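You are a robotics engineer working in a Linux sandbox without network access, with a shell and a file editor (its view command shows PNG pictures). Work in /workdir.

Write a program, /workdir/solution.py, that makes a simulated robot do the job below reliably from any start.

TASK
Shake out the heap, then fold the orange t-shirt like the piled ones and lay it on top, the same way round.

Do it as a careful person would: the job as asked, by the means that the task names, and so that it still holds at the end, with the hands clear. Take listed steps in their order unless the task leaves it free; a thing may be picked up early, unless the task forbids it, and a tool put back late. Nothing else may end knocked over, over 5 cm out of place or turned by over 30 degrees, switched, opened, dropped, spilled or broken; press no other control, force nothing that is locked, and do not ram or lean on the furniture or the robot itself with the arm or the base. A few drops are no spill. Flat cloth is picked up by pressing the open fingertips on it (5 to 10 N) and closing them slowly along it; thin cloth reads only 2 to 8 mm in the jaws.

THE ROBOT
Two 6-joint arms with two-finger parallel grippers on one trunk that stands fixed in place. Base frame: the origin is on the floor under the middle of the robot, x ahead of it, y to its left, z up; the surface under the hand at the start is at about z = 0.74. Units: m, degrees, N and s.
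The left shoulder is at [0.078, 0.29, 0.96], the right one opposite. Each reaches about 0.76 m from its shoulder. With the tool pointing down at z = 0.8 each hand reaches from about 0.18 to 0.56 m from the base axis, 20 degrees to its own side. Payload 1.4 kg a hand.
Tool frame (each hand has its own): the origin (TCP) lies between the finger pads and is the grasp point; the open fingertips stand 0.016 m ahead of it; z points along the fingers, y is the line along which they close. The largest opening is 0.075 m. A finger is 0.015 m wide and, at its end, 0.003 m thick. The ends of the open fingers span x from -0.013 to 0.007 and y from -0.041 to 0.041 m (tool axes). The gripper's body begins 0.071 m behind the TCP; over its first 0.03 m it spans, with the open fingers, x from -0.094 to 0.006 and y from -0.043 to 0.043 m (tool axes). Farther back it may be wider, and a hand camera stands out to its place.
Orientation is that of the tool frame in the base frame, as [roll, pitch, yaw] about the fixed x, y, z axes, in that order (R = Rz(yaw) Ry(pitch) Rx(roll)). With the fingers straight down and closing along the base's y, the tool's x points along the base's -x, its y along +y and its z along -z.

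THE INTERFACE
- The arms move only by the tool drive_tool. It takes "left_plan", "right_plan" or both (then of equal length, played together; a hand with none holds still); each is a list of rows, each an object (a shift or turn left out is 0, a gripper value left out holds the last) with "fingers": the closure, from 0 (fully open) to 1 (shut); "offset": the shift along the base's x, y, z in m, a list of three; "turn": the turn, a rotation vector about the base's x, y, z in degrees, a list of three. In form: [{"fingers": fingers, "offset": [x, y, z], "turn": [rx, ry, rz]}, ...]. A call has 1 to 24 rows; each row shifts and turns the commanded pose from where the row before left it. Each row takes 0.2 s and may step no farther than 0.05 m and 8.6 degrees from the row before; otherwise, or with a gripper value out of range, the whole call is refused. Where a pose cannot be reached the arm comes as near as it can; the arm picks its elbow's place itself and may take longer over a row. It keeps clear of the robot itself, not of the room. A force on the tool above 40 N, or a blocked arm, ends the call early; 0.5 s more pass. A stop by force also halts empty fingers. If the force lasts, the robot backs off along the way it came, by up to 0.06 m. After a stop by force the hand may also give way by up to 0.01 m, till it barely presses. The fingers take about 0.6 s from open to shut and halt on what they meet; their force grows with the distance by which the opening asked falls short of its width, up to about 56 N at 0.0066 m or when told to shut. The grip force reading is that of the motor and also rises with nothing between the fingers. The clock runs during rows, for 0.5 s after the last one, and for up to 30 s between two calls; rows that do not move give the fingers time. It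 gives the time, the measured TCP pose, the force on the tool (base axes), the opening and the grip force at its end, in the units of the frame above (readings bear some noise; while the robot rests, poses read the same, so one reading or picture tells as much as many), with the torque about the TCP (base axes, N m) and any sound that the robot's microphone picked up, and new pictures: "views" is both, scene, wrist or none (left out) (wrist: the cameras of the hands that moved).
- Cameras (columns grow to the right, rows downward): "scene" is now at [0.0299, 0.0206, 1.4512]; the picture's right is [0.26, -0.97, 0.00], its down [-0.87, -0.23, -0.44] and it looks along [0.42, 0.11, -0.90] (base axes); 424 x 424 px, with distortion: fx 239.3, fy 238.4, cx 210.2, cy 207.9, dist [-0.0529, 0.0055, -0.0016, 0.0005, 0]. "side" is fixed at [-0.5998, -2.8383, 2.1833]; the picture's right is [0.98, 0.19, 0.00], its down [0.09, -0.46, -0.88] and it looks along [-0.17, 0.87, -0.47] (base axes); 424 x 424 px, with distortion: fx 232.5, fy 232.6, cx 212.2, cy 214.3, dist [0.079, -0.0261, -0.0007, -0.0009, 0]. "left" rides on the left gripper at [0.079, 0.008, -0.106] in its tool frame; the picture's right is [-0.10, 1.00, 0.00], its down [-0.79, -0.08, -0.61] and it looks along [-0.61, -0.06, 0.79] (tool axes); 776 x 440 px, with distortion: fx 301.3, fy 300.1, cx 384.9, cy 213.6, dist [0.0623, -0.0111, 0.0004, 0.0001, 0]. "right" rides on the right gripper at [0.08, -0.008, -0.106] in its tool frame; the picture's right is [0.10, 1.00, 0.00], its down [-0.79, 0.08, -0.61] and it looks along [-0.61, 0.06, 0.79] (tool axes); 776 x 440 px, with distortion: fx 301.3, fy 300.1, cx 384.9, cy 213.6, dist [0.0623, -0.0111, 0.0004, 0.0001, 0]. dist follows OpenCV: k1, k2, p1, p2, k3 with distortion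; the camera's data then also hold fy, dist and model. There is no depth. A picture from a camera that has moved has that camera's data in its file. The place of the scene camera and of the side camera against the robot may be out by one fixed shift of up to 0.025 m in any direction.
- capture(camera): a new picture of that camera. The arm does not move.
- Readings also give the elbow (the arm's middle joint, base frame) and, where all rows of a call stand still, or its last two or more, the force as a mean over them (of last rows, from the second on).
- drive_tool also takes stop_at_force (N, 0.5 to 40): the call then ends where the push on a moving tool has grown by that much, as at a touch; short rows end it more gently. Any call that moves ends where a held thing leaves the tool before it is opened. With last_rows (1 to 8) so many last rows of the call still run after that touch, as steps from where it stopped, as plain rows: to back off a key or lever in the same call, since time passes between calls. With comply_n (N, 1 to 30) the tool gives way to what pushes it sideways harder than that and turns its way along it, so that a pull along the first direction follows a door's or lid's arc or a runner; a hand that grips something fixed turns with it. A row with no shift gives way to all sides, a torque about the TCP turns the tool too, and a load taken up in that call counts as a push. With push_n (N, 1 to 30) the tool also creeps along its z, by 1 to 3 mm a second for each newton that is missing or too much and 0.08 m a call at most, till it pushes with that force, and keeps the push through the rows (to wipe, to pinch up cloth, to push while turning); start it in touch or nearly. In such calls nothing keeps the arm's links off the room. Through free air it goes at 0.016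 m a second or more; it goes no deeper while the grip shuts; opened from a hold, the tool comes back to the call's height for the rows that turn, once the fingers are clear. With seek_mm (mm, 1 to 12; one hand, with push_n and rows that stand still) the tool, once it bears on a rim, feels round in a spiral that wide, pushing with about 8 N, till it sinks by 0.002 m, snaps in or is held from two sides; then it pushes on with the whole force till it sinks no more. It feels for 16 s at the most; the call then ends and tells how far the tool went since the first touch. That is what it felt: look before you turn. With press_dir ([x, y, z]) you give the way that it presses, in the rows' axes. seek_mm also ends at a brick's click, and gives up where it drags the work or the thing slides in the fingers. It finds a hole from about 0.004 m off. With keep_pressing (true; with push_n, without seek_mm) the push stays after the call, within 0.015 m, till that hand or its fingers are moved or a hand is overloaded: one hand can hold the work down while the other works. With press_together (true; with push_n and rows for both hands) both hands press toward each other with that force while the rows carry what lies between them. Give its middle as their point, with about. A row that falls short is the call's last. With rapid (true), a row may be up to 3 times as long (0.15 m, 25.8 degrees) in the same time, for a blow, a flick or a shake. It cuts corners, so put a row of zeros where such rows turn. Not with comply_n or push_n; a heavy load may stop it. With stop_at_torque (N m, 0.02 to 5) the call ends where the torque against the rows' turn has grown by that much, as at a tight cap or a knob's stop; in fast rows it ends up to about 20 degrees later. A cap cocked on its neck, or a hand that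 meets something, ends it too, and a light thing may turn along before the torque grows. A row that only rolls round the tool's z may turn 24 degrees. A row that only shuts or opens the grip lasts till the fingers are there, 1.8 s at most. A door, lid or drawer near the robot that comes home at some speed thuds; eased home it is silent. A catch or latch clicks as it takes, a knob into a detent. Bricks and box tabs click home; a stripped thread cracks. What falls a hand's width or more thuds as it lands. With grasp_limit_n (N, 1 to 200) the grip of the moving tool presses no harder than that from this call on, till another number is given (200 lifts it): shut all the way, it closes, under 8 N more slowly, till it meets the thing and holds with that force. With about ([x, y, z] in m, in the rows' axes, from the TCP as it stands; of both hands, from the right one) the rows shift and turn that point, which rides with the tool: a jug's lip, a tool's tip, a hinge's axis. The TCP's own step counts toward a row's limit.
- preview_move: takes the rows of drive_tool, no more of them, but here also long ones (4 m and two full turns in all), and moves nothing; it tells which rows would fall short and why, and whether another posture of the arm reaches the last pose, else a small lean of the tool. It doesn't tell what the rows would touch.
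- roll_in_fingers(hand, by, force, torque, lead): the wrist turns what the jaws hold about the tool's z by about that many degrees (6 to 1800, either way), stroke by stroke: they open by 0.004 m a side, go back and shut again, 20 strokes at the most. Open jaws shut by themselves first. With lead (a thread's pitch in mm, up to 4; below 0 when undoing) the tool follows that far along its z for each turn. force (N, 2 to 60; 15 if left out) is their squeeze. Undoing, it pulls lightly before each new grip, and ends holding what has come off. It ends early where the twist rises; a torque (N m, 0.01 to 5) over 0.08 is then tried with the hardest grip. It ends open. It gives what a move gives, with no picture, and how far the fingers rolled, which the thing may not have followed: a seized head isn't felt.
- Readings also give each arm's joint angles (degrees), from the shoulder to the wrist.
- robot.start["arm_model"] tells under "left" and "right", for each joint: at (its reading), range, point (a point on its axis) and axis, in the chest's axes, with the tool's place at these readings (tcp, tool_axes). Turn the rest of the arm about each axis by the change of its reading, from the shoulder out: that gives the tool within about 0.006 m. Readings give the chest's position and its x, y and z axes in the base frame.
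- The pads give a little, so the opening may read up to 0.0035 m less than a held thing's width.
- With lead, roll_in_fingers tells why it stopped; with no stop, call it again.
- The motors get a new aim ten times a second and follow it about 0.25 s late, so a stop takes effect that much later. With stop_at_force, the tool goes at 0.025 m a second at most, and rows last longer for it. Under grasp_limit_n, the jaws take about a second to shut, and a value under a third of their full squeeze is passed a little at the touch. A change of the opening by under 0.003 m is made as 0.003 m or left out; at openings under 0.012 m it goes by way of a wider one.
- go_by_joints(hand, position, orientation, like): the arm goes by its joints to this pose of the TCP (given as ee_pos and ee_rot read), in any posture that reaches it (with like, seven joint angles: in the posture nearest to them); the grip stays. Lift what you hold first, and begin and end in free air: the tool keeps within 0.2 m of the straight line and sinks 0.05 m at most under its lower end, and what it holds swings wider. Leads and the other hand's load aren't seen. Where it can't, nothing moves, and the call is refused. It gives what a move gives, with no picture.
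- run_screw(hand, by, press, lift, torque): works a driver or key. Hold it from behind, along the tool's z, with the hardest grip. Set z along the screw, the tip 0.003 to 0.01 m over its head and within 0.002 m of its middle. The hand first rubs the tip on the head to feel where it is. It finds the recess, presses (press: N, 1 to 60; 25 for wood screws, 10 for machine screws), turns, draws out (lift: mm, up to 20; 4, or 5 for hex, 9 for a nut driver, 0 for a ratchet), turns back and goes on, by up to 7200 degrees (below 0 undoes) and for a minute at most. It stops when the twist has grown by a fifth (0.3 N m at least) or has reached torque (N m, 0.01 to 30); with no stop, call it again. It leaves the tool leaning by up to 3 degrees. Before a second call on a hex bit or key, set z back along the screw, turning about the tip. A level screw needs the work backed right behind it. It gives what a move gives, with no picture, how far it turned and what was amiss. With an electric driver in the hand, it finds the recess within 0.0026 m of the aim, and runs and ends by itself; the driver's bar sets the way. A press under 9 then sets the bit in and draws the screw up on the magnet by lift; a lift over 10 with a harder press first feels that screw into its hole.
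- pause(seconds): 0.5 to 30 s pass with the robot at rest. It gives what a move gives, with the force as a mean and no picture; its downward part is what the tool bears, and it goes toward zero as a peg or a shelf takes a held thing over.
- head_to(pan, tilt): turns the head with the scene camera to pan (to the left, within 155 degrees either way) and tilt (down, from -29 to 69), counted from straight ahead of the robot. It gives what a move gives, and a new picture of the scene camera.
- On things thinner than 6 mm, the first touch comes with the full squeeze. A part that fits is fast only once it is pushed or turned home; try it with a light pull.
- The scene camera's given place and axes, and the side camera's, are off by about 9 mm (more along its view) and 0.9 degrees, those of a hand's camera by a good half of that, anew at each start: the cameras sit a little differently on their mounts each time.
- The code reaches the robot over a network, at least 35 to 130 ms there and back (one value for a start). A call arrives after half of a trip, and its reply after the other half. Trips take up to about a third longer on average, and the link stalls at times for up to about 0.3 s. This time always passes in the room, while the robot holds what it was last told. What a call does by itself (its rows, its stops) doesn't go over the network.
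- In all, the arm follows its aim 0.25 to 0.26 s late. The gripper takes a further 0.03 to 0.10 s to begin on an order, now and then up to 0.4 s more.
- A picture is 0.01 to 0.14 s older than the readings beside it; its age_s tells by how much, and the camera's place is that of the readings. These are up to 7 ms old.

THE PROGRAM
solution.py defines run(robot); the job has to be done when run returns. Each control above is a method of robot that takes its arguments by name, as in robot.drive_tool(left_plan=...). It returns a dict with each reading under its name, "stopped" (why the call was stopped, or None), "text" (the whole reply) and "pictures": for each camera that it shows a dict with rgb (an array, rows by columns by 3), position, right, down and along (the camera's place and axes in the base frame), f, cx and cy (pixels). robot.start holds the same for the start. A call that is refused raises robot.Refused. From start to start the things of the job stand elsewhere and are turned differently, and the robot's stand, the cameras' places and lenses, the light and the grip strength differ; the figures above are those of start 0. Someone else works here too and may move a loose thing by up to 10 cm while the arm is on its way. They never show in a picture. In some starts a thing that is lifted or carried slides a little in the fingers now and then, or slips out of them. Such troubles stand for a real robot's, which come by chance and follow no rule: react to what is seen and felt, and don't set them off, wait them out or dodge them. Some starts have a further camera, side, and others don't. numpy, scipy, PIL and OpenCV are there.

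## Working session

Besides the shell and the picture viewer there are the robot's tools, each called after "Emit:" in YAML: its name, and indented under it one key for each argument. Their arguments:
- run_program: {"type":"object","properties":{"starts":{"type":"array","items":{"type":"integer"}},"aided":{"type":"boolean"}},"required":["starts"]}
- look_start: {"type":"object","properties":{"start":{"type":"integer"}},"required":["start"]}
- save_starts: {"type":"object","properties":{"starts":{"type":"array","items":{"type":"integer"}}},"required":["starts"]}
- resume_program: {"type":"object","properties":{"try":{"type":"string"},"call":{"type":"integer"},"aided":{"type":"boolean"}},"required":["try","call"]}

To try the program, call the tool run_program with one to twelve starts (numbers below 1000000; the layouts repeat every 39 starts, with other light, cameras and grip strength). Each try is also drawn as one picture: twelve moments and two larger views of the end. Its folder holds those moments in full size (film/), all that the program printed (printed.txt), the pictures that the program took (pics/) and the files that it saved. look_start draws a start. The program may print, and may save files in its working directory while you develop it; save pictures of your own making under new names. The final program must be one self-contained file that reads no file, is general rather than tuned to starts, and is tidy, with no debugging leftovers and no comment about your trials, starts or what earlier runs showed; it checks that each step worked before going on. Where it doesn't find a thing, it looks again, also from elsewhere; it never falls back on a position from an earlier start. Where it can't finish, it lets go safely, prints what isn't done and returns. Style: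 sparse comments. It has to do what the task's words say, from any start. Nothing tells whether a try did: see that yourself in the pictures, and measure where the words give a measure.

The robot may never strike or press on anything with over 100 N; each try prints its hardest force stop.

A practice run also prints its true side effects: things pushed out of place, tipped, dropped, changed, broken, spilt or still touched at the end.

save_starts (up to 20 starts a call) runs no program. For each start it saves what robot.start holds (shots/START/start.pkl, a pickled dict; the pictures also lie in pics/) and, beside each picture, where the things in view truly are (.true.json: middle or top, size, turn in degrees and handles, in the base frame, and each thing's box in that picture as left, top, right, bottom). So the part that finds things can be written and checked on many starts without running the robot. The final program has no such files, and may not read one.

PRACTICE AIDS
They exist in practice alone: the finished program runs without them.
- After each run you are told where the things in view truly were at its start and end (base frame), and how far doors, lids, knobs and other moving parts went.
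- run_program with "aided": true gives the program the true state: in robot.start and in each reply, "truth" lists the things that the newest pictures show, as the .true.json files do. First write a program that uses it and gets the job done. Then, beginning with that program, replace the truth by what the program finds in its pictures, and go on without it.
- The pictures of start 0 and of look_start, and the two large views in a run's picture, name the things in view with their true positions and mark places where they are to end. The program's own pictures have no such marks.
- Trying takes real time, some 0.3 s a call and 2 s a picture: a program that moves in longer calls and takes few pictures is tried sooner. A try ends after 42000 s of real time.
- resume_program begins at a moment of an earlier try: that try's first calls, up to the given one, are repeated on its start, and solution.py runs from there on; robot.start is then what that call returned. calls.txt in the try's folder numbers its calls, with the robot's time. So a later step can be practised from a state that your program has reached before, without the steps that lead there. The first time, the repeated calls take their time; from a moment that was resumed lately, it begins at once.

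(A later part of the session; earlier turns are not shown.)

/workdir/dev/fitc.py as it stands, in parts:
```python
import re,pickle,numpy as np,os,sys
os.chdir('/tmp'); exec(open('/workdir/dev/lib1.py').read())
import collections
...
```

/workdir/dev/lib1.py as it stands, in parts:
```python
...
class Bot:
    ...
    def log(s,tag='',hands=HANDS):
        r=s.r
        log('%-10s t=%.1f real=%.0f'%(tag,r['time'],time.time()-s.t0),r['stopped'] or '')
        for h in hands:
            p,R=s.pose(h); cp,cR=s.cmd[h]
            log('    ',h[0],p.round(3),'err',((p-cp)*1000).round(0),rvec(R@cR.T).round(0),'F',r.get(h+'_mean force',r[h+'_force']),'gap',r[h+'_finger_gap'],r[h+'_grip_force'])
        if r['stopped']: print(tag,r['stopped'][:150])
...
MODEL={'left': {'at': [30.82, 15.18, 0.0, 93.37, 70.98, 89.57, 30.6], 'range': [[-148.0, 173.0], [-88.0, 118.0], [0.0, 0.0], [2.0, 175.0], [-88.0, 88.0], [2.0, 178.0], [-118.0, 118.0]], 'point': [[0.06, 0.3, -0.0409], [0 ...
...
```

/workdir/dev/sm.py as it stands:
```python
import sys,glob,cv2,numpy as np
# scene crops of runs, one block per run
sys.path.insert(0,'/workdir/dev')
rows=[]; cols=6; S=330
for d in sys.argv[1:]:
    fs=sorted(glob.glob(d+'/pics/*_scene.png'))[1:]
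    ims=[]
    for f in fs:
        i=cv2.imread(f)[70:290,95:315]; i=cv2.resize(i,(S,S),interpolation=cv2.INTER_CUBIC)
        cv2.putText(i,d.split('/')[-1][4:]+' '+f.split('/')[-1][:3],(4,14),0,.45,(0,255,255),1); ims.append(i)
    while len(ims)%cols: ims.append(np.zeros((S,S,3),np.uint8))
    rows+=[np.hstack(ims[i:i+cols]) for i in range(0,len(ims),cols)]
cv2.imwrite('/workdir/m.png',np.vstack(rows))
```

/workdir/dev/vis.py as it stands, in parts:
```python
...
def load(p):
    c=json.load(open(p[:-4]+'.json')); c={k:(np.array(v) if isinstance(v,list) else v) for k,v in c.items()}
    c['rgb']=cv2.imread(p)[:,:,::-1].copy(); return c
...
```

```bash
cd /workdir; python3 dev/sm.py runs/011_start{0,39,78,117}; python3 - <<'E'
import cv2
i=cv2.imread('/workdir/m.png'); print(i.shape)
import numpy as np
i=np.vstack([i[k*660:k*660+330] for k in range(4)]); cv2.imwrite('/workdir/m.png',i[:,330:1650])
E
grep -v '^ *truth' runs/011_start39/log.txt | head -42
```

```text
(2640, 1980, 3)
go         t=3.1 real=2 
     l [0.607 0.172 0.885] err [-4.  2.  5.] [-0. -0. -0.] F [-10.9, 3.0, -1.6] gap 0.075 0.0
     r [0.304 0.021 0.881] err [-2. -3.  1.] [0. 0. 0.] F [-3.9, -5.2, -1.2] gap 0.075 0.0
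over       t=4.5 real=3 
     l [0.613 0.17  0.786] err [ 2. -1.  9.] [-0. -1. -0.] F [-2.5, 1.1, 1.9] gap 0.0449 0.1
     r [0.307 0.124 0.779] err [1. 0. 2.] [ 1. -0.  0.] F [-5.2, -9.7, 0.0] gap 0.0449 0.0
press      t=6.7 real=17 
     l [0.604 0.172 0.748] err [20. -4. 38.] [-1. -4. -0.] F [-2.58, 0.04, 9.74] gap 0.0449 0.0
     r [0.304 0.118 0.743] err [ 3.  6. 22.] [ 2. -0.  0.] F [-1.98, -3.77, 6.09] gap 0.0449 0.1
close      t=9.0 real=37 
     l [0.608 0.168 0.748] err [24. -8. 38.] [-1. -5. -0.] F [-2.2, 0.0, 7.6] gap 0.0045 6.0
     r [0.306 0.123 0.743] err [ 5. 11. 22.] [ 3. -1.  0.] F [1.9, 2.7, 6.8] gap 0.0041 14.1
  !! unreachable right 0.041
lift       t=11.5 real=59 
     l [0.59  0.119 1.017] err [ -5.  -1. -53.] [-0.  5.  0.] F [-3.4, 1.4, -3.9] gap 0.0032 55.9
     r [0.285 0.118 1.029] err [  8.  -2. -41.] [ 0.  2. -1.] F [-2.5, -7.8, -6.7] gap 0.0041 13.2
  !! unreachable right 0.034
shake      t=12.3 real=65 
     l [0.59  0.12  1.064] err [-5.  0. 14.] [-1.  3. -0.] F [-9.4, 3.3, -6.4] gap 0.0032 55.6
     r [0.284 0.117 1.034] err [  7.  -3. -16.] [ 0.  2. -1.] F [-1.3, -5.0, -2.8] gap 0.0041 14.0
  !! unreachable left 0.005
lay1       t=13.9 real=77 
     l [0.59  0.035 0.984] err [ -5.  95. 134.] [-0.  1. -1.] F [-3.0, 1.9, 0.6] gap 0.0032 56.3
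     r [0.283 0.024 0.938] err [ 6. 84. 88.] [-1. -3. -0.] F [3.5, 3.8, 1.1] gap 0.0041 14.2
lay2       t=16.1 real=94 
     l [0.59  0.174 0.891] err [ -5.  94. 136.] [-0.  1.  0.] F [0.7, -1.4, 2.5] gap 0.0032 55.9
     r [0.283 0.159 0.85 ] err [ 6. 79. 95.] [ 0. -3. -0.] F [-0.9, -3.9, 0.9] gap 0.0041 13.4
open       t=17.1 real=101 
     l [0.591 0.174 0.89 ] err [ -4.  94. 135.] [-0.  1.  0.] F [-3.29, 0.25, 0.2] gap 0.0262 0.0
     r [0.281 0.16  0.849] err [ 4. 80. 94.] [ 0. -3. -0.] F [-2.82, -5.31, -0.09] gap 0.026 0.0
up         t=18.2 real=105 
     l [0.593 0.174 0.962] err [ -2.  94. 137.] [-0. -0.  0.] F [-5.2, 1.3, -3.4] gap 0.0262 0.0
     r [0.278 0.162 0.911] err [ 1. 82. 86.] [-0. -2.  0.] F [2.2, 3.3, 1.1] gap 0.026 0.0
park       t=21.0 real=107 
     l [0.298 0.469 1.049] err [ 28.  69. 119.] [ 0. -1.  0.] F [0.3, -1.4, -2.0] gap 0.0262 0.0
     r [ 0.268 -0.318  1.015] err [-2. 82. 85.] [-0. -1.  0.] F [0.6, 1.2, -2.2] gap 0.026 0.1
  !! unreachable right 0.033
go         t=22.6 real=108 
     l [0.324 0.43  1.044] err [-36. 160. 144.] [20. 20. 60.] F [0.8, 1.3, 1.3] gap 0.0262 0.1
     r [ 0.336 -0.113  0.993] err [-109. -260.  133.] [ -3.   4. -55.] F [-4.6, -2.6, -3.6] gap 0.026 0.1
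  !! unreachable right 0.027
over       t=23.7 real=109 
```

View /workdir/m.png

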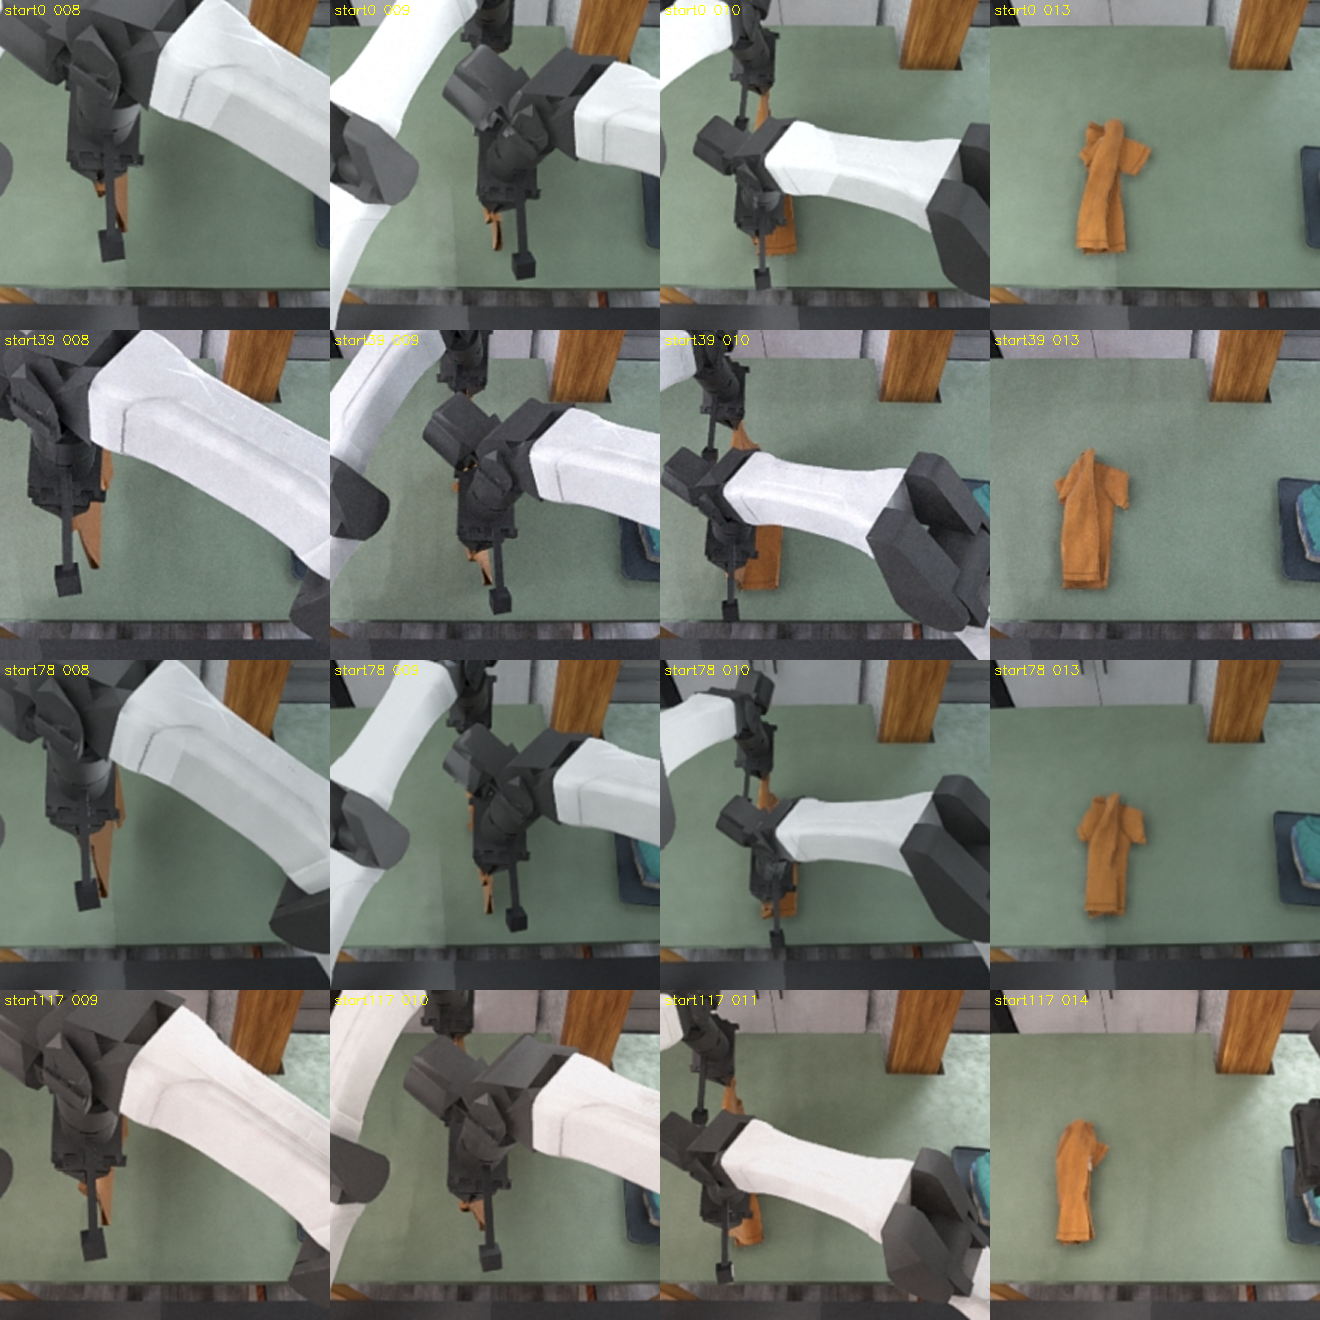

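```bash
cd /workdir; cat > dev/lib2.py <<'E'
import os, time, pickle
import numpy as np, cv2
from scipy.spatial.transform import Rotation as Rot
HANDS=('left','right'); SIDE={'left':1,'right':-1}
DOWN=np.diag([-1.,1,-1]); UP=np.array([0,0,1.]); TABLE=.74; TIP=.016
STIFF=np.array([80,78,80,15,12,12.])
LOG=open('log.txt','w')
def log(*a): print(*a,file=LOG,flush=True)
def V(*a): return np.array(a,float)
def rv(v): return cv2.Rodrigues(np.radians(np.asarray(v,float)))[0]
def rvec(R): return np.degrees(cv2.Rodrigues(R)[0].ravel())
def unit(deg): return np.array([np.cos(np.radians(deg)),np.sin(np.radians(deg)),0])
def bearing(v): return np.degrees(np.arctan2(v[1],v[0]))
def facing(head,lean=0,tilt=0):
    return rv([0,0,head])@rv([tilt,0,0])@rv([0,-lean,0])@DOWN
def at(p,z): return np.array([p[0],p[1],z])
def blend(a,b,s): return a[0]+(b[0]-a[0])*s, rv(rvec(b[1]@a[1].T)*s)@a[1]
class Arm:
    def __init__(s,m,chest):
        j=[0,1,3,4,5,6]
        s.at=np.array(m['at'])[j]; s.rng=np.array(m['range'])[j]
        s.pt=np.array(m['point'])[j]+chest; s.ax=np.array(m['axis'])[j]
        s.ax/=np.linalg.norm(s.ax,axis=1)[:,None]
        s.R=Rot.from_matrix(np.array(m['tool_axes']).T).as_matrix(); s.tip=np.array(m['tcp'])+chest+TIP*s.R[:,2]
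        s.safe=s.rng+np.c_[[4,4,15,5,5,5],[-4,-4,-25,-5,-5,-5]]
    def fk(s,q):
        R=np.eye(3); t=np.zeros(3); P=[];A=[]
        for pt,ax,d in zip(s.pt,s.ax,q-s.at):
            Ri=rv(ax*d)
            P.append(R@pt+t);A.append(R@ax)
            t=t+R@(pt-Ri@pt); R=R@Ri
        return R@s.tip+t,R@s.R,np.array(P),np.array(A)
    def ik(s,p,R,rng=None):
        q=s.at.copy(); rng=s.rng if rng is None else rng
        for k in range(30):
            pp,RR,P,A=s.fk(q)
            e=np.r_[p-pp,.2*np.radians(rvec(R@RR.T))]
            if np.linalg.norm(e)<3e-4: break
            J=np.vstack([np.cross(A,pp-P).T,.2*A.T])
            dq=np.degrees(J.T@np.linalg.solve(J@J.T+1e-4*np.eye(6),e))
            q=np.clip(q+dq*min(1,25/np.abs(dq).max()),rng[:,0],rng[:,1])
        return q,np.linalg.norm(e)
    def reaches(s,p,R): return s.ik(p,R,s.safe)[1]<1e-3
    def leaned(s,p,R,level=False):
        out=p-s.pt[0]; axis=unit(bearing(out)-90)
        if level: axis=R[:,1]*np.sign(R[:,1]@axis)
        for a in range(0,61,3):
            if s.reaches(p,rv(axis*a)@R): return p,rv(axis*a)@R
        log('  !! no lean',p.round(3)); print('no lean reaches',p.round(3))
        return p,R
    def pressing(s,pose,n):
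        q,_=s.ik(*pose); p,R,P,A=s.fk(q)
        p2,R2=s.fk(q+np.degrees(np.cross(A,p-P)@(-n*UP)/STIFF))[:2]
        return pose[0]+p2-p,R2@R.T@pose[1]
    def balls(s,pose):
        p,R,P,A=s.fk(s.ik(*pose)[0]); x,y,z=R.T
        c=[P[2]+(P[3]-P[2])*t for t in (0,.25,.5,.75,1)]+[P[4],P[4]-A[4]*.07,P[5],p-z*.13,p-z*.10+x*-.05,p-z*.05,p-z*.122+x*.08]
        return np.array(c),np.array([.05,.04,.04,.04,.045,.035,.04,.035,.045,.045,.03,.025])
def clearance(arm,st):
    (a,ra),(b,rb)=[arm[h].balls(st[h][:2]) for h in HANDS]
    return (np.linalg.norm(a[:,None]-b,axis=2)-ra[:,None]-rb).min()
class Bot:
    def __init__(s,robot):
        s.robot=robot; s.r=robot.start; s.t0=time.time()
        model=robot.start.get('arm_model') or MODEL
        s.arm={h:Arm(model[h],[0,0,.96]) for h in HANDS}
        s.cmd={h:s.pose(h) for h in HANDS}
        s.floor={h:TABLE+.002 for h in HANDS}
    def pose(s,h):
        R=Rot.from_euler('xyz',s.r[h+'_ee_rot'],degrees=True).as_matrix()
        return np.array(s.r[h+'_ee_pos'])+TIP*R[:,2],R
    def log(s,tag='',hands=HANDS,x=''):
        r=s.r
        log('%-8s t=%.1f real=%.0f'%(tag,r['time'],time.time()-s.t0),x,r['stopped'] or '')
        for h in hands:
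            p,R=s.pose(h); cp,cR=s.cmd[h]
            log('    ',h[0],p.round(3),'z',R[:,2].round(2),'err',((p-cp)*1000).round(0),rvec(R@cR.T).round(0),'F',r.get(h+'_mean force',r[h+'_force']),'gap',r[h+'_finger_gap'],r[h+'_grip_force'])
        if r['stopped']: print(tag,r['stopped'][:150])
    def play(s,steps,views=None,tag='',**k):
        cl=min(clearance(s.arm,{**s.cmd,**st}) for st in steps[::2]+steps[-1:])
        for i in range(0,len(steps),24):
            plans={}
            for st in steps[i:i+24]:
                for h,w in st.items():
                    p0,R0=s.cmd[h]; p,R=w[:2]
                    row={'offset':(p-TIP*R[:,2]-p0+TIP*R0[:,2]).tolist(),'turn':rvec(R@R0.T).tolist()}
                    if len(w)>2 and w[2] is not None: row['fingers']=float(w[2])
                    plans.setdefault(h+'_plan',[]).append(row); s.cmd[h]=(p,R)
            if views and i+24>=len(steps): k['views']=views
            s.r=s.robot.drive_tool(**plans,**k)
            bad=s.r['stopped'] or 'short' in s.r['text']
            if bad: log(s.r['text'][:500]); print(tag,s.r['text'][:200]); break
        for h in steps[0]:
            e=max(s.arm[h].ik(*st[h][:2])[1] for st in steps[::2]+steps[-1:])
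            if e>.002: log('  !! unreachable',h,round(e,3)); print(tag,'unreachable',h,round(e,3))
        s.log(tag,list(steps[0]),'clear %.3f'%cl)
        if bad:
            for h in steps[0]: s.cmd[h]=s.pose(h)
        return not bad
    def route(s,*ways,speed=.2,rate=40,fingers=None,start=None):
        keys=[dict(start or {h:s.cmd[h] for h in ways[0]})]+list(ways)
        cost=[max(max(np.linalg.norm(b[h][0]-a[h][0])/speed,np.linalg.norm(rvec(b[h][1]@a[h][1].T))/rate,1e-6) for h in b) for a,b in zip(keys,keys[1:])]
        T=np.r_[0,np.cumsum(cost)]; n=max(1,int(np.ceil(T[-1]/.2))); out=[]
        for t in np.linspace(0,T[-1],n+1)[1:]:
            i=min(np.searchsorted(T,t)-1,len(cost)-1)
            out.append({h:(*blend(keys[i][h],keys[i+1][h],(t-T[i])/cost[i]),fingers) for h in keys[i+1]})
        return out
    def fit(s,way,level=False): return {h:s.arm[h].leaned(*w,level) for h,w in way.items()}
    def go(s,*ways,views=None,tag='go',hold=0,fit=True,**k):
        st=s.route(*[s.fit(w) if fit else w for w in ways],**k); return s.play(st+st[-1:]*hold,views,tag)
    def pinch(s,tg,opening=.045,force=6,views=None,rows=6):
        f0=1-opening/.075
        s.go({h:(at(p,s.floor[h]+.035),R) for h,(p,R) in tg.items()},fingers=f0,tag='over',fit=False)
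        z={h:s.floor[h] for h in tg}
        for k in range(4):
            aim={h:s.arm[h].pressing((at(p,z[h]),R),force) for h,(p,R) in tg.items()}
            s.go(aim,speed=.07,hold=2,tag='press',fit=False)
            F={h:s.r.get(h+'_mean force',s.r[h+'_force'])[2] for h in tg}
            if all(force-1.5<f<force+8 for f in F.values()): break
            for h in tg:
                if not force-1.5<F[h]<force+8: z[h]=s.pose(h)[0][2]-(.002 if F[h]<force else 0)
        fs=list(np.linspace(f0,.8,rows)[1:])+[1,None]
        s.play([{h:(aim[h][0]+UP*15e-4*(i%2),aim[h][1],f) for h in tg} for i,f in enumerate(fs)],views,'close')
        return {h:(at(p,s.pose(h)[0][2]),R) for h,(p,R) in tg.items()}
    def truth(s):
        for t in s.r.get('truth',[]):
            if 'orange' in t['name']:
                log('   truth',{k:v for k,v in t.items() if k not in('name','corners')}); return t
    def park(s,views='scene',hands=HANDS):
        s.go({h:(np.array([.27,.40*SIDE[h],.93]),facing(0,10)) for h in hands},speed=.24,views=views,tag='park')
START=int(os.getcwd().split('start')[-1].split('_')[0]) if 'start' in os.getcwd() else 0
def frame(T):
    c=np.array(T['own_corners']); n=np.array(T['neck'])
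    i=np.argsort(c[:,0])[:2]; hem=c[i].mean(0); ang=bearing(n-hem); ax=unit(ang); lf=unit(ang+90)
    return ang,(lambda u,v: hem+lf*u+ax*v)
def pile(b):
    t=[t for t in b.r['truth'] if 'teal' in t['name']][0]
    return V(*t['centre']),t['yaw']+90
E
grep '^MODEL=' dev/lib1.py >> dev/lib2.py
cat > dev/dry.py <<'E'
import sys,os,pickle,json,numpy as np
from scipy.spatial.transform import Rotation as Rot
class Fake:
    class Refused(Exception): pass
    def __init__(s,n):
        s.start=pickle.load(open(f'/workdir/shots/{n%39}/start.pkl','rb'))
        s.start['truth']=json.load(open(f'/workdir/shots/{n%39}/pics/000_scene.true.json'))['things']
        s.r=dict(s.start,stopped=None,text='')
        s.p={h:np.array(s.r[h+'_ee_pos']) for h in('left','right')}
        s.R={h:Rot.from_euler('xyz',s.r[h+'_ee_rot'],degrees=True) for h in s.p}
    def drive_tool(s,left_plan=None,right_plan=None,rapid=False,**k):
        s.r=dict(s.r)
        for h,pl in(('left',left_plan),('right',right_plan)):
            for row in pl or []:
                m=3 if rapid else 1
                if np.linalg.norm(row['offset'])>.05*m or np.linalg.norm(row['turn'])>8.6*m: print('REFUSED',row)
                s.p[h]=s.p[h]+row['offset']; s.R[h]=Rot.from_rotvec(row['turn'],degrees=True)*s.R[h]
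                if 'fingers' in row: s.r[h+'_finger_gap']=round(max(.004,.075*(1-row['fingers'])),4)
            p=s.p[h].copy(); p[2]=max(p[2],.743-.016*s.R[h].as_matrix()[2,2])
            s.r[h+'_ee_pos']=p.tolist(); s.r[h+'_ee_rot']=s.R[h].as_euler('xyz',degrees=True).tolist(); s.r[h+'_force']=[0,0,7]
        s.r['time']+=.5+.2*len(left_plan or right_plan)
        return s.r
    def head_to(s,**k): return s.r
    def capture(s,**k): return s.r
    def pause(s,**k): return s.r
    def preview_move(s,**k): return {'text':'every row is in reach'}
for n in map(int,sys.argv[1:]):
    d=f'/tmp/dry_start{n}'; os.makedirs(d,exist_ok=True); os.chdir(d)
    g={'DRY':True}; exec(open('/workdir/solution.py').read(),g); print('--',n); g['run'](Fake(n))
    L=[l.split() for l in open('log.txt') if 'clear' in l]
    print('   min clear',min((float(l[l.index('clear')+1]),l[0]) for l in L),'t',L[-1][1])
E
cat > /tmp/k.py <<'E'
import os; os.chdir('/tmp'); exec(open('/workdir/dev/lib2.py').read())
A={h:Arm(MODEL[h],[0,0,.96]) for h in HANDS}
def c(l,Rl,r,Rr): return round(clearance(A,{'left':(V(*l),Rl),'right':(V(*r),Rr)}),3)
print('block',c((.563,.17,.87),facing(8,27),(.304,.095,.866),facing(8,8)))
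print('block cmd',c((.61,.175,.86),facing(8,32),(.304,.128,.86),facing(8,10)))
print('ok',c((.6,.176,.748),facing(8,37),(.302,.12,.744),facing(8,10)),c((.604,.172,.748),facing(8,36),(.304,.118,.743),facing(8,5)))
print('ok',c((.591,.12,1.049),facing(0,48),(.285,.117,1.058),rv([0,-15,0])@facing(0,10,20)))
print('ok',c((.59,-.036,.903),facing(0,42),(.282,-.04,.893),rv([0,-5,0])@facing(0,10,20)))
print('ok',c((.589,.175,.778),facing(0,32),(.281,.166,.772),facing(0,10,20)))
for d in(.36,.33,.3): print('upright',d,c((.35,d/2,.9),facing(0),(.35,-d/2,.9),facing(0)))
print('lean',c((.35,.11,.9),facing(0,0,-26),(.35,-.11,.9),facing(0,0,26)))
E
python3 /tmp/k.py
```

```text
block -0.002
block cmd -0.017
ok 0.02 0.019
ok 0.011
ok 0.012
ok 0.018
upright 0.36 0.242
upright 0.33 0.207
upright 0.3 0.172
lean 0.204
```

```bash
cd /workdir; grep -r -A2 -h 'blocked' runs/*/log.txt runs/*/printed.txt | cut -c1-170 | head -50; grep -rl blocked runs/*/log.txt runs/*/printed.txt; grep -n 'facing' dev/e3.py dev/e4.py | head -20
```

```text
go         t=3.6 real=2 stopped in row 9 (left hand): the arm was blocked (arm near the other arm); the commanded pose is now the measured one
     l [0.563 0.17  0.87 ] err [-47.  -5.  10.] [-1.  5. -1.] F [3.7, -0.8, -0.4] gap 0.075 0.0
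     r [0.304 0.095 0.866] err [  0. -33.   6.] [-0.  2. -1.] F [2.0, 4.0, -0.6] gap 0.075 0.0
--
go         t=7.4 real=5 stopped in row 13 (left hand): the arm was blocked (arm near the other arm); the commanded pose is now the measured one
     l [0.2897 0.1926 0.8174] err [-6.2 30.8 17.4] [0.1 0.4 9.6] F [1.5, -1.5, -1.0] gap 0.0449 0.1
     r [ 0.319  -0.11    0.8163] err [-12.8 -46.3  16.3] [ -0.4   0.5 -11.8] F [1.5, 0.1, -0.4] gap 0.0449 0.0
--
stopped in row 13 (left hand): the arm was blocked (arm near the other arm); the commanded pose is now the measured one
go         t=8.4 real=6 
     l [0.2905 0.1933 0.7924] err [-5.4 31.5 20.4] [-0.2  0.1  9.7] F [-0.3, -0.9, 2.6] gap 0.0449 0.1
--
go stopped in row 9 (left hand): the arm was blocked (arm near the other arm); the commanded pose is now the measured one
runs/009_start39/log.txt
runs/004_start0/printed.txt
runs/009_start39/printed.txt
dev/e3.py:8:    tg={h:(hem+SIDE[h]*lf*.112+ax*.010,facing(ang-85*SIDE[h],27)) for h in HANDS}
dev/e3.py:12:    def both(x,z,fwd,lean=27,head=85): return {h:(np.array([x,y0+SIDE[h]*half,z]),rv([0,-fwd,0])@facing(-head*SIDE[h],lean)) for h in HANDS}
dev/e4.py:3:    tg={'left':(P(-.124,.02),facing(ang,0,-20)),'right':(P(-.188,.272),facing(ang+62,35))}
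dev/e4.py:8:        return {'left':(V(x,.19,z)+d*.044,rv([0,-fl,0])@facing(-90,25)),'right':(V(x,-.067,z)+d*.11,rv([0,-fr,0])@facing(-10,0,25))}
dev/e4.py:9:    mid={'left':(V(.33,.10,.93),facing(-40,25)),'right':(V(.50,-.07,.98),facing(30,35))}
dev/e4.py:19:    tg={'left':(P(.13,.305),facing(ang-60,30)),'right':(P(-.13,.305),facing(ang+55,42))}
dev/e4.py:22:    def both(x,z,fwd,lean=30,head=65): return {h:(V(x,.03+SIDE[h]*.133,z),rv([0,-fwd,0])@facing(-head*SIDE[h],lean)) for h in HANDS}
dev/e4.py:31:    tg={h:(P(SIDE[h]*.118,.012),facing(ang-85*SIDE[h],27)) for h in HANDS}
dev/e4.py:34:    def both(x,z,fwd,lean=27,head=85): return {h:(V(x,.03+SIDE[h]*.128,z),rv([0,-fwd,0])@facing(-head*SIDE[h],lean)) for h in HANDS}
```

```bash
cd /workdir; python3 - <<'E'
s=open('dev/lib2.py').read()
s=s.replace("[P[4],P[4]-A[4]*.07,P[5],p-z*.13,p-z*.10+x*-.05,p-z*.05,p-z*.122+x*.08]","[P[4],P[4]+A[4]*.03*np.sign(A[4]@(P[4]-P[5])+A[4]@z*0),P[5],p-z*.13,p-z*.11-x*.06,p-z*.05,p-z*.122+x*.08]").replace("+A[4]@z*0","").replace(".035,.045,.045,.03,.025]",".035,.045,.05,.03,.025]")
open('dev/lib2.py','w').write(s)
E
cat >> /tmp/k.py <<'E'
print('block2',c((.296,.162,.8),facing(-76),(.332,-.064,.8),facing(94)))
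print('ok2',c((.296,.162,.75),facing(-76,27),(.332,-.064,.75),facing(94,27)))
E
python3 /tmp/k.py
cat > dev/e8.py <<'E'
def phase1(b,ang,P,u,first,turn,zt,end,A=8):
    # side s: +1 = fold line on the shirt's left
    s=1 if abs(P(u,0)[1]-.06)<abs(P(-u,0)[1]-.06) else -1
    tg=b.fit({'left':(P(s*u,.322),facing(ang,15)),'right':(P(s*u,.014),facing(ang,10))},level=True)
    b.go({'left':(at(tg['left'][0],.86)+V(0,.05,0),tg['left'][1]),'right':(at(tg['right'][0],.86)-V(0,.1,0),tg['right'][1])},speed=.24)
    g=b.pinch(tg)
    ax,lf=unit(A),unit(A+90)*s
    H=V(max(min(P(.134,0)[0],P(-.134,0)[0]),.245),.04,0)
    def both(d,z): return {'left':(at(H+ax*.329+lf*d,z),facing(A,25)),'right':(at(H+ax*.011+lf*d,z),facing(A,15))}
    b.go({h:(p+UP*.06-s*unit(ang+90)*.01,R) for h,(p,R) in g.items()},both(first,.92),both(first,1.06),speed=.2,tag='lift'); b.truth()
    hi=b.fit(both(first,1.09)); lo={h:(p-UP*.045,R) for h,(p,R) in hi.items()}
    b.play([hi,lo]*3+[lo]*3,views='scene',tag='shake',rapid=True); b.truth()
    b.go(both(first-.06,1.0),both(first-.12,.93),both(turn,zt),speed=.15,views='scene',tag='lay1'); b.truth()
    back=end-turn
    b.go(both(turn+back*.4,zt-.01),both(turn+back*.75,(zt+.76)/2),both(end,.755),speed=.12,views='scene',tag='lay2'); b.truth()
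    b.play([{h:(*b.cmd[h],.65) for h in HANDS}],tag='open')
    b.go({h:(b.cmd[h][0]+UP*.07,b.cmd[h][1]) for h in HANDS},speed=.12,tag='up')
    b.park(); T=b.truth()
    return (H+ax*.175 if 'DRY' in globals() else V(*T['neck'])-ax*.168),A
def phase2(b,p,A,pc,pa,opening,lean):
    h='right'
    p,R=b.arm[h].leaned(p,facing(A+90,0),True)
    b.go({h:(at(p,.86),R)},speed=.24)
    g=b.pinch({h:(p,R)},opening=opening)
    b.robot.capture(camera='left')
    b.go({h:(at(p,.85),R)},{h:(at(p,1.0),R)},speed=.15,views='scene',tag='lift'); b.truth()
    b.robot.capture(camera='left')
    ax=unit(pa); top=.806
    def pose(d,z,l): return {h:(at(pc+ax*d,top+z),rv([0,0,pa])@rv([0,-l,0])@facing(90,0))}
    b.go(pose(.10,.21,25),speed=.15,hold=2,views='scene',tag='carry'); b.truth()
    b.go(pose(.09,.17,25),pose(.02,.13,30),speed=.1,views='scene',tag='lay1'); b.truth()
    b.go(pose(-.04,.07,lean-5),pose(-.075,.022,lean),speed=.1,views='both',tag='lay2'); b.truth()
    b.play([{h:(*b.cmd[h],.65)}],tag='open')
    p,R=b.cmd[h]
    b.go({h:(p-R[:,2]*.04,R)},{h:(p-R[:,2]*.04+UP*.08,R)},speed=.1,tag='out')
    b.go({h:(at(pc-ax*.05,.98),facing(pa,10))},views='wrist')
    b.go({h:(V(.2,-.56,.98),facing(-40,0))},views='scene'); b.truth()
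def run(robot):
    b=Bot(robot); ang,P=frame(b.truth()); pc,pa=pile(b)
    b.r=robot.head_to(pan=0,tilt=62)
    k=START//39
    p,A=phase1(b,ang,P,*[(.075,.08,-.08,.87,.045),(.075,.08,-.10,.85,.04),(.075,.08,-.08,.885,.03),(.07,.08,-.10,.87,.04)][k])
    phase2(b,p,A,pc,pa,*[(.045,35),(.06,35),(.035,45),(.075,45)][k])
E
cat dev/lib2.py dev/e8.py > solution.py; python3 dev/dry.py 0 39 78 117 1 2 3 4 5 6 7 8 9 10 11 12 13 14 15 16 17 18 19
```

```text
block 0.015
block cmd -0.002
ok 0.036 0.029
ok 0.026
ok 0.049
ok 0.049
upright 0.36 0.233
upright 0.33 0.198
upright 0.3 0.163
lean 0.204
block2 -0.03
ok2 0.122
-- 0
no lean reaches [0.457 0.064 0.   ]
over unreachable right 0.031
press unreachable right 0.029
close unreachable right 0.026
lift unreachable right 0.018
no lean reaches [ 0.351 -0.395  0.828]
no lean reaches [ 0.329 -0.393  0.861]
   min clear (-0.026, 'over') t t=46.3
-- 39
no lean reaches [0.457 0.064 0.   ]
over unreachable right 0.031
press unreachable right 0.029
close unreachable right 0.026
lift unreachable right 0.018
no lean reaches [ 0.351 -0.395  0.828]
no lean reaches [ 0.329 -0.393  0.861]
   min clear (-0.026, 'over') t t=46.5
-- 78
no lean reaches [0.457 0.064 0.   ]
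over unreachable right 0.031
press unreachable right 0.029
close unreachable right 0.026
lift unreachable right 0.018
no lean reaches [ 0.386 -0.399  0.876]
no lean reaches [ 0.351 -0.395  0.828]
no lean reaches [ 0.323 -0.392  0.856]
no lean reaches [ 0.323 -0.392  0.936]
   min clear (-0.026, 'over') t t=46.3
-- 117
no lean reaches [0.457 0.064 0.   ]
over unreachable right 0.031
press unreachable right 0.029
close unreachable right 0.026
lift unreachable right 0.018
no lean reaches [ 0.386 -0.399  0.876]
no lean reaches [ 0.351 -0.395  0.828]
no lean reaches [ 0.323 -0.392  0.856]
no lean reaches [ 0.323 -0.392  0.936]
   min clear (-0.028, 'over') t t=46.7
-- 1
no lean reaches [0.483 0.064 0.   ]
over unreachable right 0.045
press unreachable right 0.044
close unreachable right 0.042
lift unreachable right 0.029
no lean reaches [ 0.52  -0.349  1.016]
carry unreachable right 0.012
no lean reaches [ 0.511 -0.353  0.976]
no lean reaches [ 0.449 -0.385  0.936]
lay1 unreachable right 0.041
no lean reaches [ 0.395 -0.412  0.876]
no lean reaches [ 0.364 -0.428  0.828]
lay2 unreachable right 0.102
open unreachable right 0.102
no lean reaches [ 0.344 -0.438  0.861]
no lean reaches [ 0.344 -0.438  0.941]
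out unreachable right 0.121
go unreachable right 0.082
   min clear (-0.035, 'lift') t t=46.9
-- 2
no lean reaches [0.481 0.064 0.   ]
over unreachable right 0.044
press unreachable right 0.043
close unreachable right 0.041
lift unreachable right 0.031
no lean reaches [ 0.35  -0.288  0.828]
no lean reaches [ 0.328 -0.295  0.861]
   min clear (-0.026, 'lay1') t t=46.3
-- 3
no lean reaches [0.418 0.064 0.   ]
over unreachable right 0.006
press unreachable right 0.004
close unreachable right 0.003
no lean reaches [ 0.287 -0.291  0.876]
no lean reaches [ 0.252 -0.289  0.828]
no lean reaches [ 0.229 -0.288  0.861]
   min clear (-0.022, 'lift') t t=46.1
-- 4
no lean reaches [0.418 0.064 0.   ]
over unreachable right 0.005
press unreachable right 0.004
close unreachable right 0.002
no lean reaches [ 0.347 -0.273  0.828]
no lean reaches [ 0.325 -0.278  0.861]
   min clear (-0.014, 'lay1') t t=46.1
-- 5
no lean reaches [0.418 0.064 0.   ]
over unreachable right 0.005
press unreachable right 0.004
close unreachable right 0.002
no lean reaches [ 0.324 -0.336  0.828]
no lean reaches [ 0.303 -0.327  0.861]
   min clear (-0.019, 'lift') t t=45.7
-- 6
over unreachable left 0.002
no lean reaches [0.418 0.064 0.   ]
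over unreachable right 0.006
press unreachable right 0.004
close unreachable right 0.003
no lean reaches [ 0.304 -0.264  0.876]
no lean reaches [ 0.269 -0.264  0.828]
no lean reaches [ 0.246 -0.264  0.861]
   min clear (-0.057, 'over') t t=45.9
-- 7
no lean reaches [0.418 0.064 0.   ]
over unreachable right 0.006
press unreachable right 0.004
close unreachable right 0.003
no lean reaches [ 0.347 -0.353  0.876]
no lean reaches [ 0.313 -0.363  0.828]
lay2 unreachable right 0.008
open unreachable right 0.008
no lean reaches [ 0.291 -0.369  0.861]
no lean reaches [ 0.291 -0.369  0.941]
out unreachable right 0.026
   min clear (-0.011, 'lift') t t=45.3
-- 8
no lean reaches [0.456 0.064 0.   ]
over unreachable right 0.03
press unreachable right 0.029
close unreachable right 0.024
lift unreachable right 0.018
   min clear (-0.019, 'lay1') t t=46.3
-- 9
no lean reaches [0.418 0.064 0.   ]
over unreachable right 0.005
press unreachable right 0.004
close unreachable right 0.002
no lean reaches [ 0.316 -0.289  0.828]
no lean reaches [ 0.294 -0.283  0.861]
   min clear (-0.006, 'lift') t t=45.5
-- 10
no lean reaches [0.418 0.064 0.   ]
over unreachable right 0.006
press unreachable right 0.004
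close unreachable right 0.003
no lean reaches [ 0.293 -0.25   0.828]
no lean reaches [ 0.27  -0.251  0.861]
   min clear (-0.014, 'lay1') t t=46.1
-- 11
no lean reaches [0.438 0.064 0.   ]
over unreachable right 0.021
press unreachable right 0.018
close unreachable right 0.016
lift unreachable right 0.007
   min clear (-0.032, 'lift') t t=46.9
-- 12
no lean reaches [0.244 0.241 0.743]
over unreachable right 0.034
press unreachable right 0.034
close unreachable right 0.032
lift unreachable right 0.018
no lean reaches [0.418 0.064 0.   ]
over unreachable right 0.006
press unreachable right 0.004
close unreachable right 0.003
   min clear (-0.016, 'lift') t t=46.7
-- 13
no lean reaches [0.418 0.064 0.   ]
over unreachable right 0.005
press unreachable right 0.004
close unreachable right 0.002
no lean reaches [ 0.288 -0.314  0.876]
no lean reaches [ 0.257 -0.33   0.828]
lay2 unreachable right 0.059
open unreachable right 0.059
no lean reaches [ 0.237 -0.34   0.861]
no lean reaches [ 0.237 -0.34   0.941]
out unreachable right 0.1
go unreachable right 0.045
   min clear (-0.014, 'lay1') t t=46.1
-- 14
no lean reaches [0.453 0.064 0.   ]
over unreachable right 0.025
press unreachable right 0.026
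close unreachable right 0.024
lift unreachable right 0.016
no lean reaches [ 0.462 -0.361  1.016]
carry unreachable right 0.019
no lean reaches [ 0.453 -0.366  0.976]
no lean reaches [ 0.39  -0.396  0.936]
lay1 unreachable right 0.059
no lean reaches [ 0.336 -0.423  0.876]
no lean reaches [ 0.305 -0.438  0.828]
lay2 unreachable right 0.142
open unreachable right 0.142
no lean reaches [ 0.284 -0.448  0.861]
no lean reaches [ 0.284 -0.448  0.941]
out unreachable right 0.167
go unreachable right 0.125
   min clear (-0.038, 'lift') t t=46.3
-- 15
no lean reaches [0.418 0.064 0.   ]
over unreachable right 0.006
press unreachable right 0.004
close unreachable right 0.003
no lean reaches [ 0.312 -0.253  0.828]
   min clear (-0.014, 'lay1') t t=46.3
-- 16
no lean reaches [0.418 0.064 0.   ]
over unreachable right 0.005
press unreachable right 0.004
close unreachable right 0.002
   min clear (-0.014, 'lay1') t t=46.5
-- 17
no lean reaches [0.418 0.064 0.   ]
over unreachable right 0.006
press unreachable right 0.004
close unreachable right 0.002
no lean reaches [ 0.343 -0.371  0.936]
lay1 unreachable right 0.013
no lean reaches [ 0.286 -0.389  0.876]
no lean reaches [ 0.253 -0.4    0.828]
lay2 unreachable right 0.112
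open unreachable right 0.112
no lean reaches [ 0.231 -0.407  0.861]
no lean reaches [ 0.231 -0.407  0.941]
out unreachable right 0.149
go unreachable right 0.099
   min clear (-0.017, 'lift') t t=45.7
-- 18
no lean reaches [0.418 0.064 0.   ]
over unreachable right 0.005
press unreachable right 0.004
close unreachable right 0.002
no lean reaches [ 0.327 -0.29   0.828]
no lean reaches [ 0.304 -0.293  0.861]
   min clear (-0.014, 'lay1') t t=45.7
-- 19
no lean reaches [0.418 0.064 0.   ]
over unreachable right 0.005
press unreachable right 0.004
close unreachable right 0.002
no lean reaches [ 0.336 -0.314  0.828]
no lean reaches [ 0.313 -0.31   0.861]
   min clear (-0.014, 'lay1') t t=46.3
```

```bash
cd /workdir; python3 - <<'E'
import pickle,json,numpy as np
for n in range(20):
    s=pickle.load(open(f'shots/{n}/start.pkl','rb')); T=json.load(open(f'shots/{n}/pics/000_scene.true.json'))['things']
    o=[t for t in T if 'orange' in t['name']][0]; tr=[t for t in T if 'tray' in t['name']]
    c=np.array(o['corners']); tr=tr[0] if tr else None
    print(n,s['chest position'][2],'minx %.3f'%c[:,0].min(),'centre',o['centre'][:2],'neck',o['neck'][:2],'tray',tr and (tr['centre'][:2],tr['yaw']+90))
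E
python3 - <<'E'
s=open('/workdir/dev/lib2.py').read()
a=s.index('class Arm:'); b=s.index('class Bot:')
new='''LINKS=(.264,.2522,.0739,.1825); KINK=13.75
LOW=V(-84,30,-83,-70,-112); HIGH=V(114,165,83,70,112)
BALLS=V(.05,.04,.04,.04,.045,.035,.04,.035,.045,.05,.03,.025)
def dot(a,b): return (a*b).sum(-1,keepdims=True)
def posture(h,tip,R):
    x,z=R[...,0],R[...,2]; base=V(.06,.3*SIDE[h],.96)
    W=tip-LINKS[3]*z
    out=(W-base)*V(1,1,0); out/=np.sqrt(dot(out,out)); across=np.cross(UP,out)
    d=z-across*dot(z,across); d/=np.sqrt(dot(d,d)); n=np.cross(d,across)
    S=base+.02*out; J=W-LINKS[2]*d; D=np.sqrt(dot(J-S,J-S))
    pitch=lambda v: np.arctan2(dot(v,out),v[...,2:])
    a=pitch(J-S)-np.arccos(np.clip((LINKS[0]**2+D*D-LINKS[1]**2)/(2*LINKS[0]*D),-1,1))
    E=S+LINKS[0]*(out*np.sin(a)+UP*np.cos(a)); f=pitch(J-E)%(2*np.pi)
    q=np.degrees(np.concatenate([a,f-a,pitch(d)%(2*np.pi)-f,np.arcsin(dot(z,across)),np.arctan2(dot(np.cross(-n,x),z),dot(-n,x))],-1))+V(0,KINK,-KINK,0,0)
    slack=np.minimum(q-LOW,HIGH-q).min(-1)
    balls=np.stack([E+(J-E)*t for t in (0,.25,.5,.75,1)]+[W+.04*n,W+.07*n,W+.035*z,tip-.13*z,tip-.11*z-.06*x,tip-.05*z,tip-.122*z+.08*x],-2)
    return slack,balls,([base,S,E,J,W,W],[UP,across,across,across,n,z]),q
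def pressing(h,pose,n):
    P,A=map(np.array,posture(h,*pose)[2]); Jv=np.cross(A,pose[0]-P)
    dq=Jv@(-n*UP)/STIFF
    return pose[0]+dq@Jv,rv(np.degrees(dq@A))@pose[1]
def gaps(a,b):
    return (np.linalg.norm(a[:,None,:,None]-b[None,:,None],axis=-1)-BALLS[:,None]-BALLS).min((2,3))
def clearance(st): return gaps(*[posture(h,*st[h][:2])[1][None] for h in HANDS])[0,0]
def arrange(way,level=False,room=.04):
    opts={}
    for h,(p,R) in way.items():
        grid=np.array([(a,b) for a in range(-40,61,4) for b in ([0] if level else range(-40,41,8))],float)
        Rs=R@Rot.from_euler('yx',grid*V(-1,1),degrees=True).as_matrix()
        slack,balls=posture(h,p,Rs)[:2]
        cost=(grid**2).sum(1)+1e3*np.maximum(-slack,0)+1e5*(Rs[:,2,2]>-.35)
        keep=np.argsort(cost)[:120]
        opts[h]=cost[keep],Rs[keep],balls[keep]
    if len(way)==1: return {h:(way[h][0],o[1][0]) for h,o in opts.items()}
    l,r=opts['left'],opts['right']
    total=l[0][:,None]+r[0]+2e5*np.maximum(room-gaps(l[2],r[2]),0)
    i,j=np.unravel_index(total.argmin(),total.shape)
    return {'left':(way['left'][0],l[1][i]),'right':(way['right'][0],r[1][j])}
'''
s=s[:a]+new+s[b:]
s=s.replace("""        model=robot.start.get('arm_model') or MODEL
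        s.arm={h:Arm(model[h],[0,0,.96]) for h in HANDS}
""","").replace("clearance(s.arm,","clearance(").replace("s.arm[h].pressing(","pressing(h,")
s=s.replace("""e=max(s.arm[h].ik(*st[h][:2])[1] for st in steps[::2]+steps[-1:])
            if e>.002:""","""e=min(posture(h,*st[h][:2])[0] for st in steps)
            if e<-3:""")
s=s.replace("""    def fit(s,way,level=False): return {h:s.arm[h].leaned(*w,level) for h,w in way.items()}
""","").replace("s.fit(w)","arrange(w)")
m=s.index('MODEL='); MODEL=s[m:]; s=s[:m]
open('/workdir/dev/lib2.py','w').write(s)
import os; os.chdir('/tmp'); exec(s); exec(MODEL)
for h in HANDS:
    m=MODEL[h]; R=np.array(m['tool_axes']).T; p=np.array(m['tcp'])+[0,0,.96]+TIP*R[:,2]
    print(m['at'],posture(h,p,R)[3].round(1))
g={}; exec(open('/workdir/dev/lib1.py').read(),g); A=g['Arm'](MODEL['right'],[0,0,.96])
for ps in [(V(.4,-.1,.8),facing(50,30,10)),(V(.3,-.4,.9),facing(-70,20,-25))]:
    print(A.ik(*ps)[0].round(1),posture('right',*ps)[3].round(1),(A.pressing(ps,6)[0]-pressing('right',ps,6)[0]).round(4))
def c(l,Rl,r,Rr): return round(clearance({'left':(V(*l),Rl),'right':(V(*r),Rr)}),3)
print('block cmd',c((.61,.175,.86),facing(8,32),(.304,.128,.86),facing(8,10)))
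print('ok',c((.6,.176,.748),facing(8,37),(.302,.12,.744),facing(8,10)),c((.604,.172,.748),facing(8,36),(.304,.118,.743),facing(8,5)))
E
sed -i 's/b\.fit(/arrange(/g; s/p,R=b.arm\[h\].leaned(p,facing(A+90,0),True)/p,R=arrange({h:(at(p,.75),facing(A+hd,0))},True)[h]/; s/^    h=.right.$/    h="right"; hd=90 if bearing(pc-V(.06,-.3,0))>pa-15 else -90/; s/@facing(90,0))}/@facing(hd,0))}/' dev/e8.py
cat dev/lib2.py dev/e8.py > solution.py; time python3 dev/dry.py 0 39 78 117 1 2 3 4 5 6 7 8 9 10 11 12 13 14 15 16 17 18 19 | tr '\n' ' ' | sed 's/--/\n/g'
```

```text
0 0.96 minx 0.283 centre [0.484, 0.076] neck [0.643, 0.1] tray ([0.428, -0.403], -6.0)
1 0.96 minx 0.310 centre [0.498, 0.038] neck [0.658, 0.045] tray ([0.432, -0.393], 27.0)
2 0.9601 minx 0.307 centre [0.505, 0.198] neck [0.664, 0.218] tray ([0.42, -0.261], 19.0)
3 0.96 minx 0.212 centre [0.411, 0.136] neck [0.571, 0.112] tray ([0.328, -0.293], -3.0)
4 0.9598 minx 0.223 centre [0.443, 0.145] neck [0.592, 0.206] tray ([0.421, -0.255], 13.0)
5 0.9599 minx 0.236 centre [0.421, 0.04] neck [0.581, 0.043] tray ([0.395, -0.363], -22.0)
6 0.9599 minx 0.236 centre [0.439, 0.16] neck [0.598, 0.131] tray ([0.345, -0.263], 0.0)
7 0.9599 minx 0.227 centre [0.445, 0.087] neck [0.595, 0.147] tray ([0.386, -0.341], 16.0)
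8 0.9599 minx 0.283 centre [0.48, 0.203] neck [0.639, 0.223] tray ([0.405, -0.201], -6.0)
9 0.96 minx 0.194 centre [0.414, 0.087] neck [0.562, 0.151] tray ([0.39, -0.306], -14.0)
10 0.9599 minx 0.199 centre [0.402, 0.195] neck [0.561, 0.224] tray ([0.369, -0.248], 1.0)
11 0.96 minx 0.265 centre [0.477, 0.036] neck [0.632, -0.01] tray ([0.494, -0.382], 9.0)
12 0.96 minx 0.210 centre [0.427, 0.252] neck [0.578, 0.195] tray ([0.369, -0.176], -10.0)
13 0.9601 minx 0.173 centre [0.373, 0.141] neck [0.533, 0.116] tray ([0.325, -0.295], 27.0)
14 0.9599 minx 0.280 centre [0.467, 0.064] neck [0.627, 0.07] tray ([0.373, -0.404], 26.0)
15 0.96 minx 0.203 centre [0.39, 0.091] neck [0.55, 0.085] tray ([0.383, -0.279], -21.0)
16 0.96 minx 0.228 centre [0.419, 0.196] neck [0.579, 0.185] tray ([0.362, -0.213], -15.0)
17 0.96 minx 0.237 centre [0.426, 0.028] neck [0.586, 0.036] tray ([0.325, -0.376], 18.0)
18 0.9601 minx 0.211 centre [0.399, 0.163] neck [0.56, 0.172] tray ([0.402, -0.277], 9.0)
19 0.9602 minx 0.221 centre [0.42, 0.123] neck [0.58, 0.146] tray ([0.41, -0.329], -12.0)
[30.82, 15.18, 0.0, 93.37, 70.98, 89.57, 30.6] [  7.1 103.   69.3  -0.4 -34.8]
[20.82, 20.2, 0.0, 86.9, 72.87, 89.6, 20.69] [11.2 98.4 70.4  0.4 23.4]
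[ 22.9  24.5 117.3  14.4  68.8 -19.9] [ 21.9 127.8   7.4  22.2 -22.4] [0.0018 0.0009 0.0038]
[ -9.9  14.3 106.6  70.6 119.6  58.7] [ 11.3 113.9  69.9 -28.1  66. ] [ 0.0029 -0.0019  0.001 ]
block cmd 0.015
ok 0.045 0.036

 0 over unreachable right -5.503    min clear (0.033, 'over') t t=46.5 
 39 over unreachable right -5.503    min clear (0.033, 'over') t t=46.7 
 78 over unreachable right -5.503    min clear (0.033, 'over') t t=46.5 
 117 over unreachable right -5.503    min clear (0.031, 'over') t t=46.9 
 1 over unreachable right -5.256 press unreachable right -5.382 close unreachable right -5.382 lift unreachable right -4.186 carry unreachable right -4.669    min clear (0.024, 'over') t t=46.7 
 2    min clear (0.031, 'lift') t t=46.3 
 3    min clear (0.035, 'lift') t t=45.9 
 4    min clear (0.039, 'lay1') t t=45.9 
 5    min clear (0.022, 'lift') t t=45.9 
 6    min clear (0.024, 'lift') t t=45.7 
 7 over unreachable right -9.921 press unreachable right -10.039 close unreachable right -10.039 lift unreachable right -7.776    min clear (0.02, 'lift') t t=45.1 
 8 over unreachable right -4.282    min clear (0.024, 'over') t t=46.3 
 9    min clear (0.02, 'lift') t t=45.5 
 10    min clear (0.039, 'lay1') t t=45.9 
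 11 over unreachable right -8.399 press unreachable right -8.52 close unreachable right -8.52 lift unreachable right -6.293 carry unreachable right -14.689    min clear (0.03, 'lift') t t=46.9 
 12 over unreachable right -16.25 press unreachable right -16.25 close unreachable right -16.25 lift unreachable right -16.25    min clear (0.015, 'over') t t=46.5 
 13 over unreachable right -9.921 press unreachable right -10.039 close unreachable right -10.039 lift unreachable right -7.776    min clear (0.039, 'lay1') t t=45.7 
 14 over unreachable right -7.314 press unreachable right -7.436 close unreachable right -7.436 lift unreachable right -5.265    min clear (0.029, 'over') t t=46.5 
 15    min clear (0.039, 'lay1') t t=46.1 
 16    min clear (0.032, 'lift') t t=46.3 
 17 over unreachable right -9.921 press unreachable right -10.039 close unreachable right -10.039 lift unreachable right -7.776    min clear (0.022, 'lift') t t=45.5 
 18    min clear (0.039, 'lay1') t t=45.5 
 19    min clear (0.039, 'lay1') t t=46.1 
real	0m22.311s
user	0m19.967s
sys	0m2.391s
```

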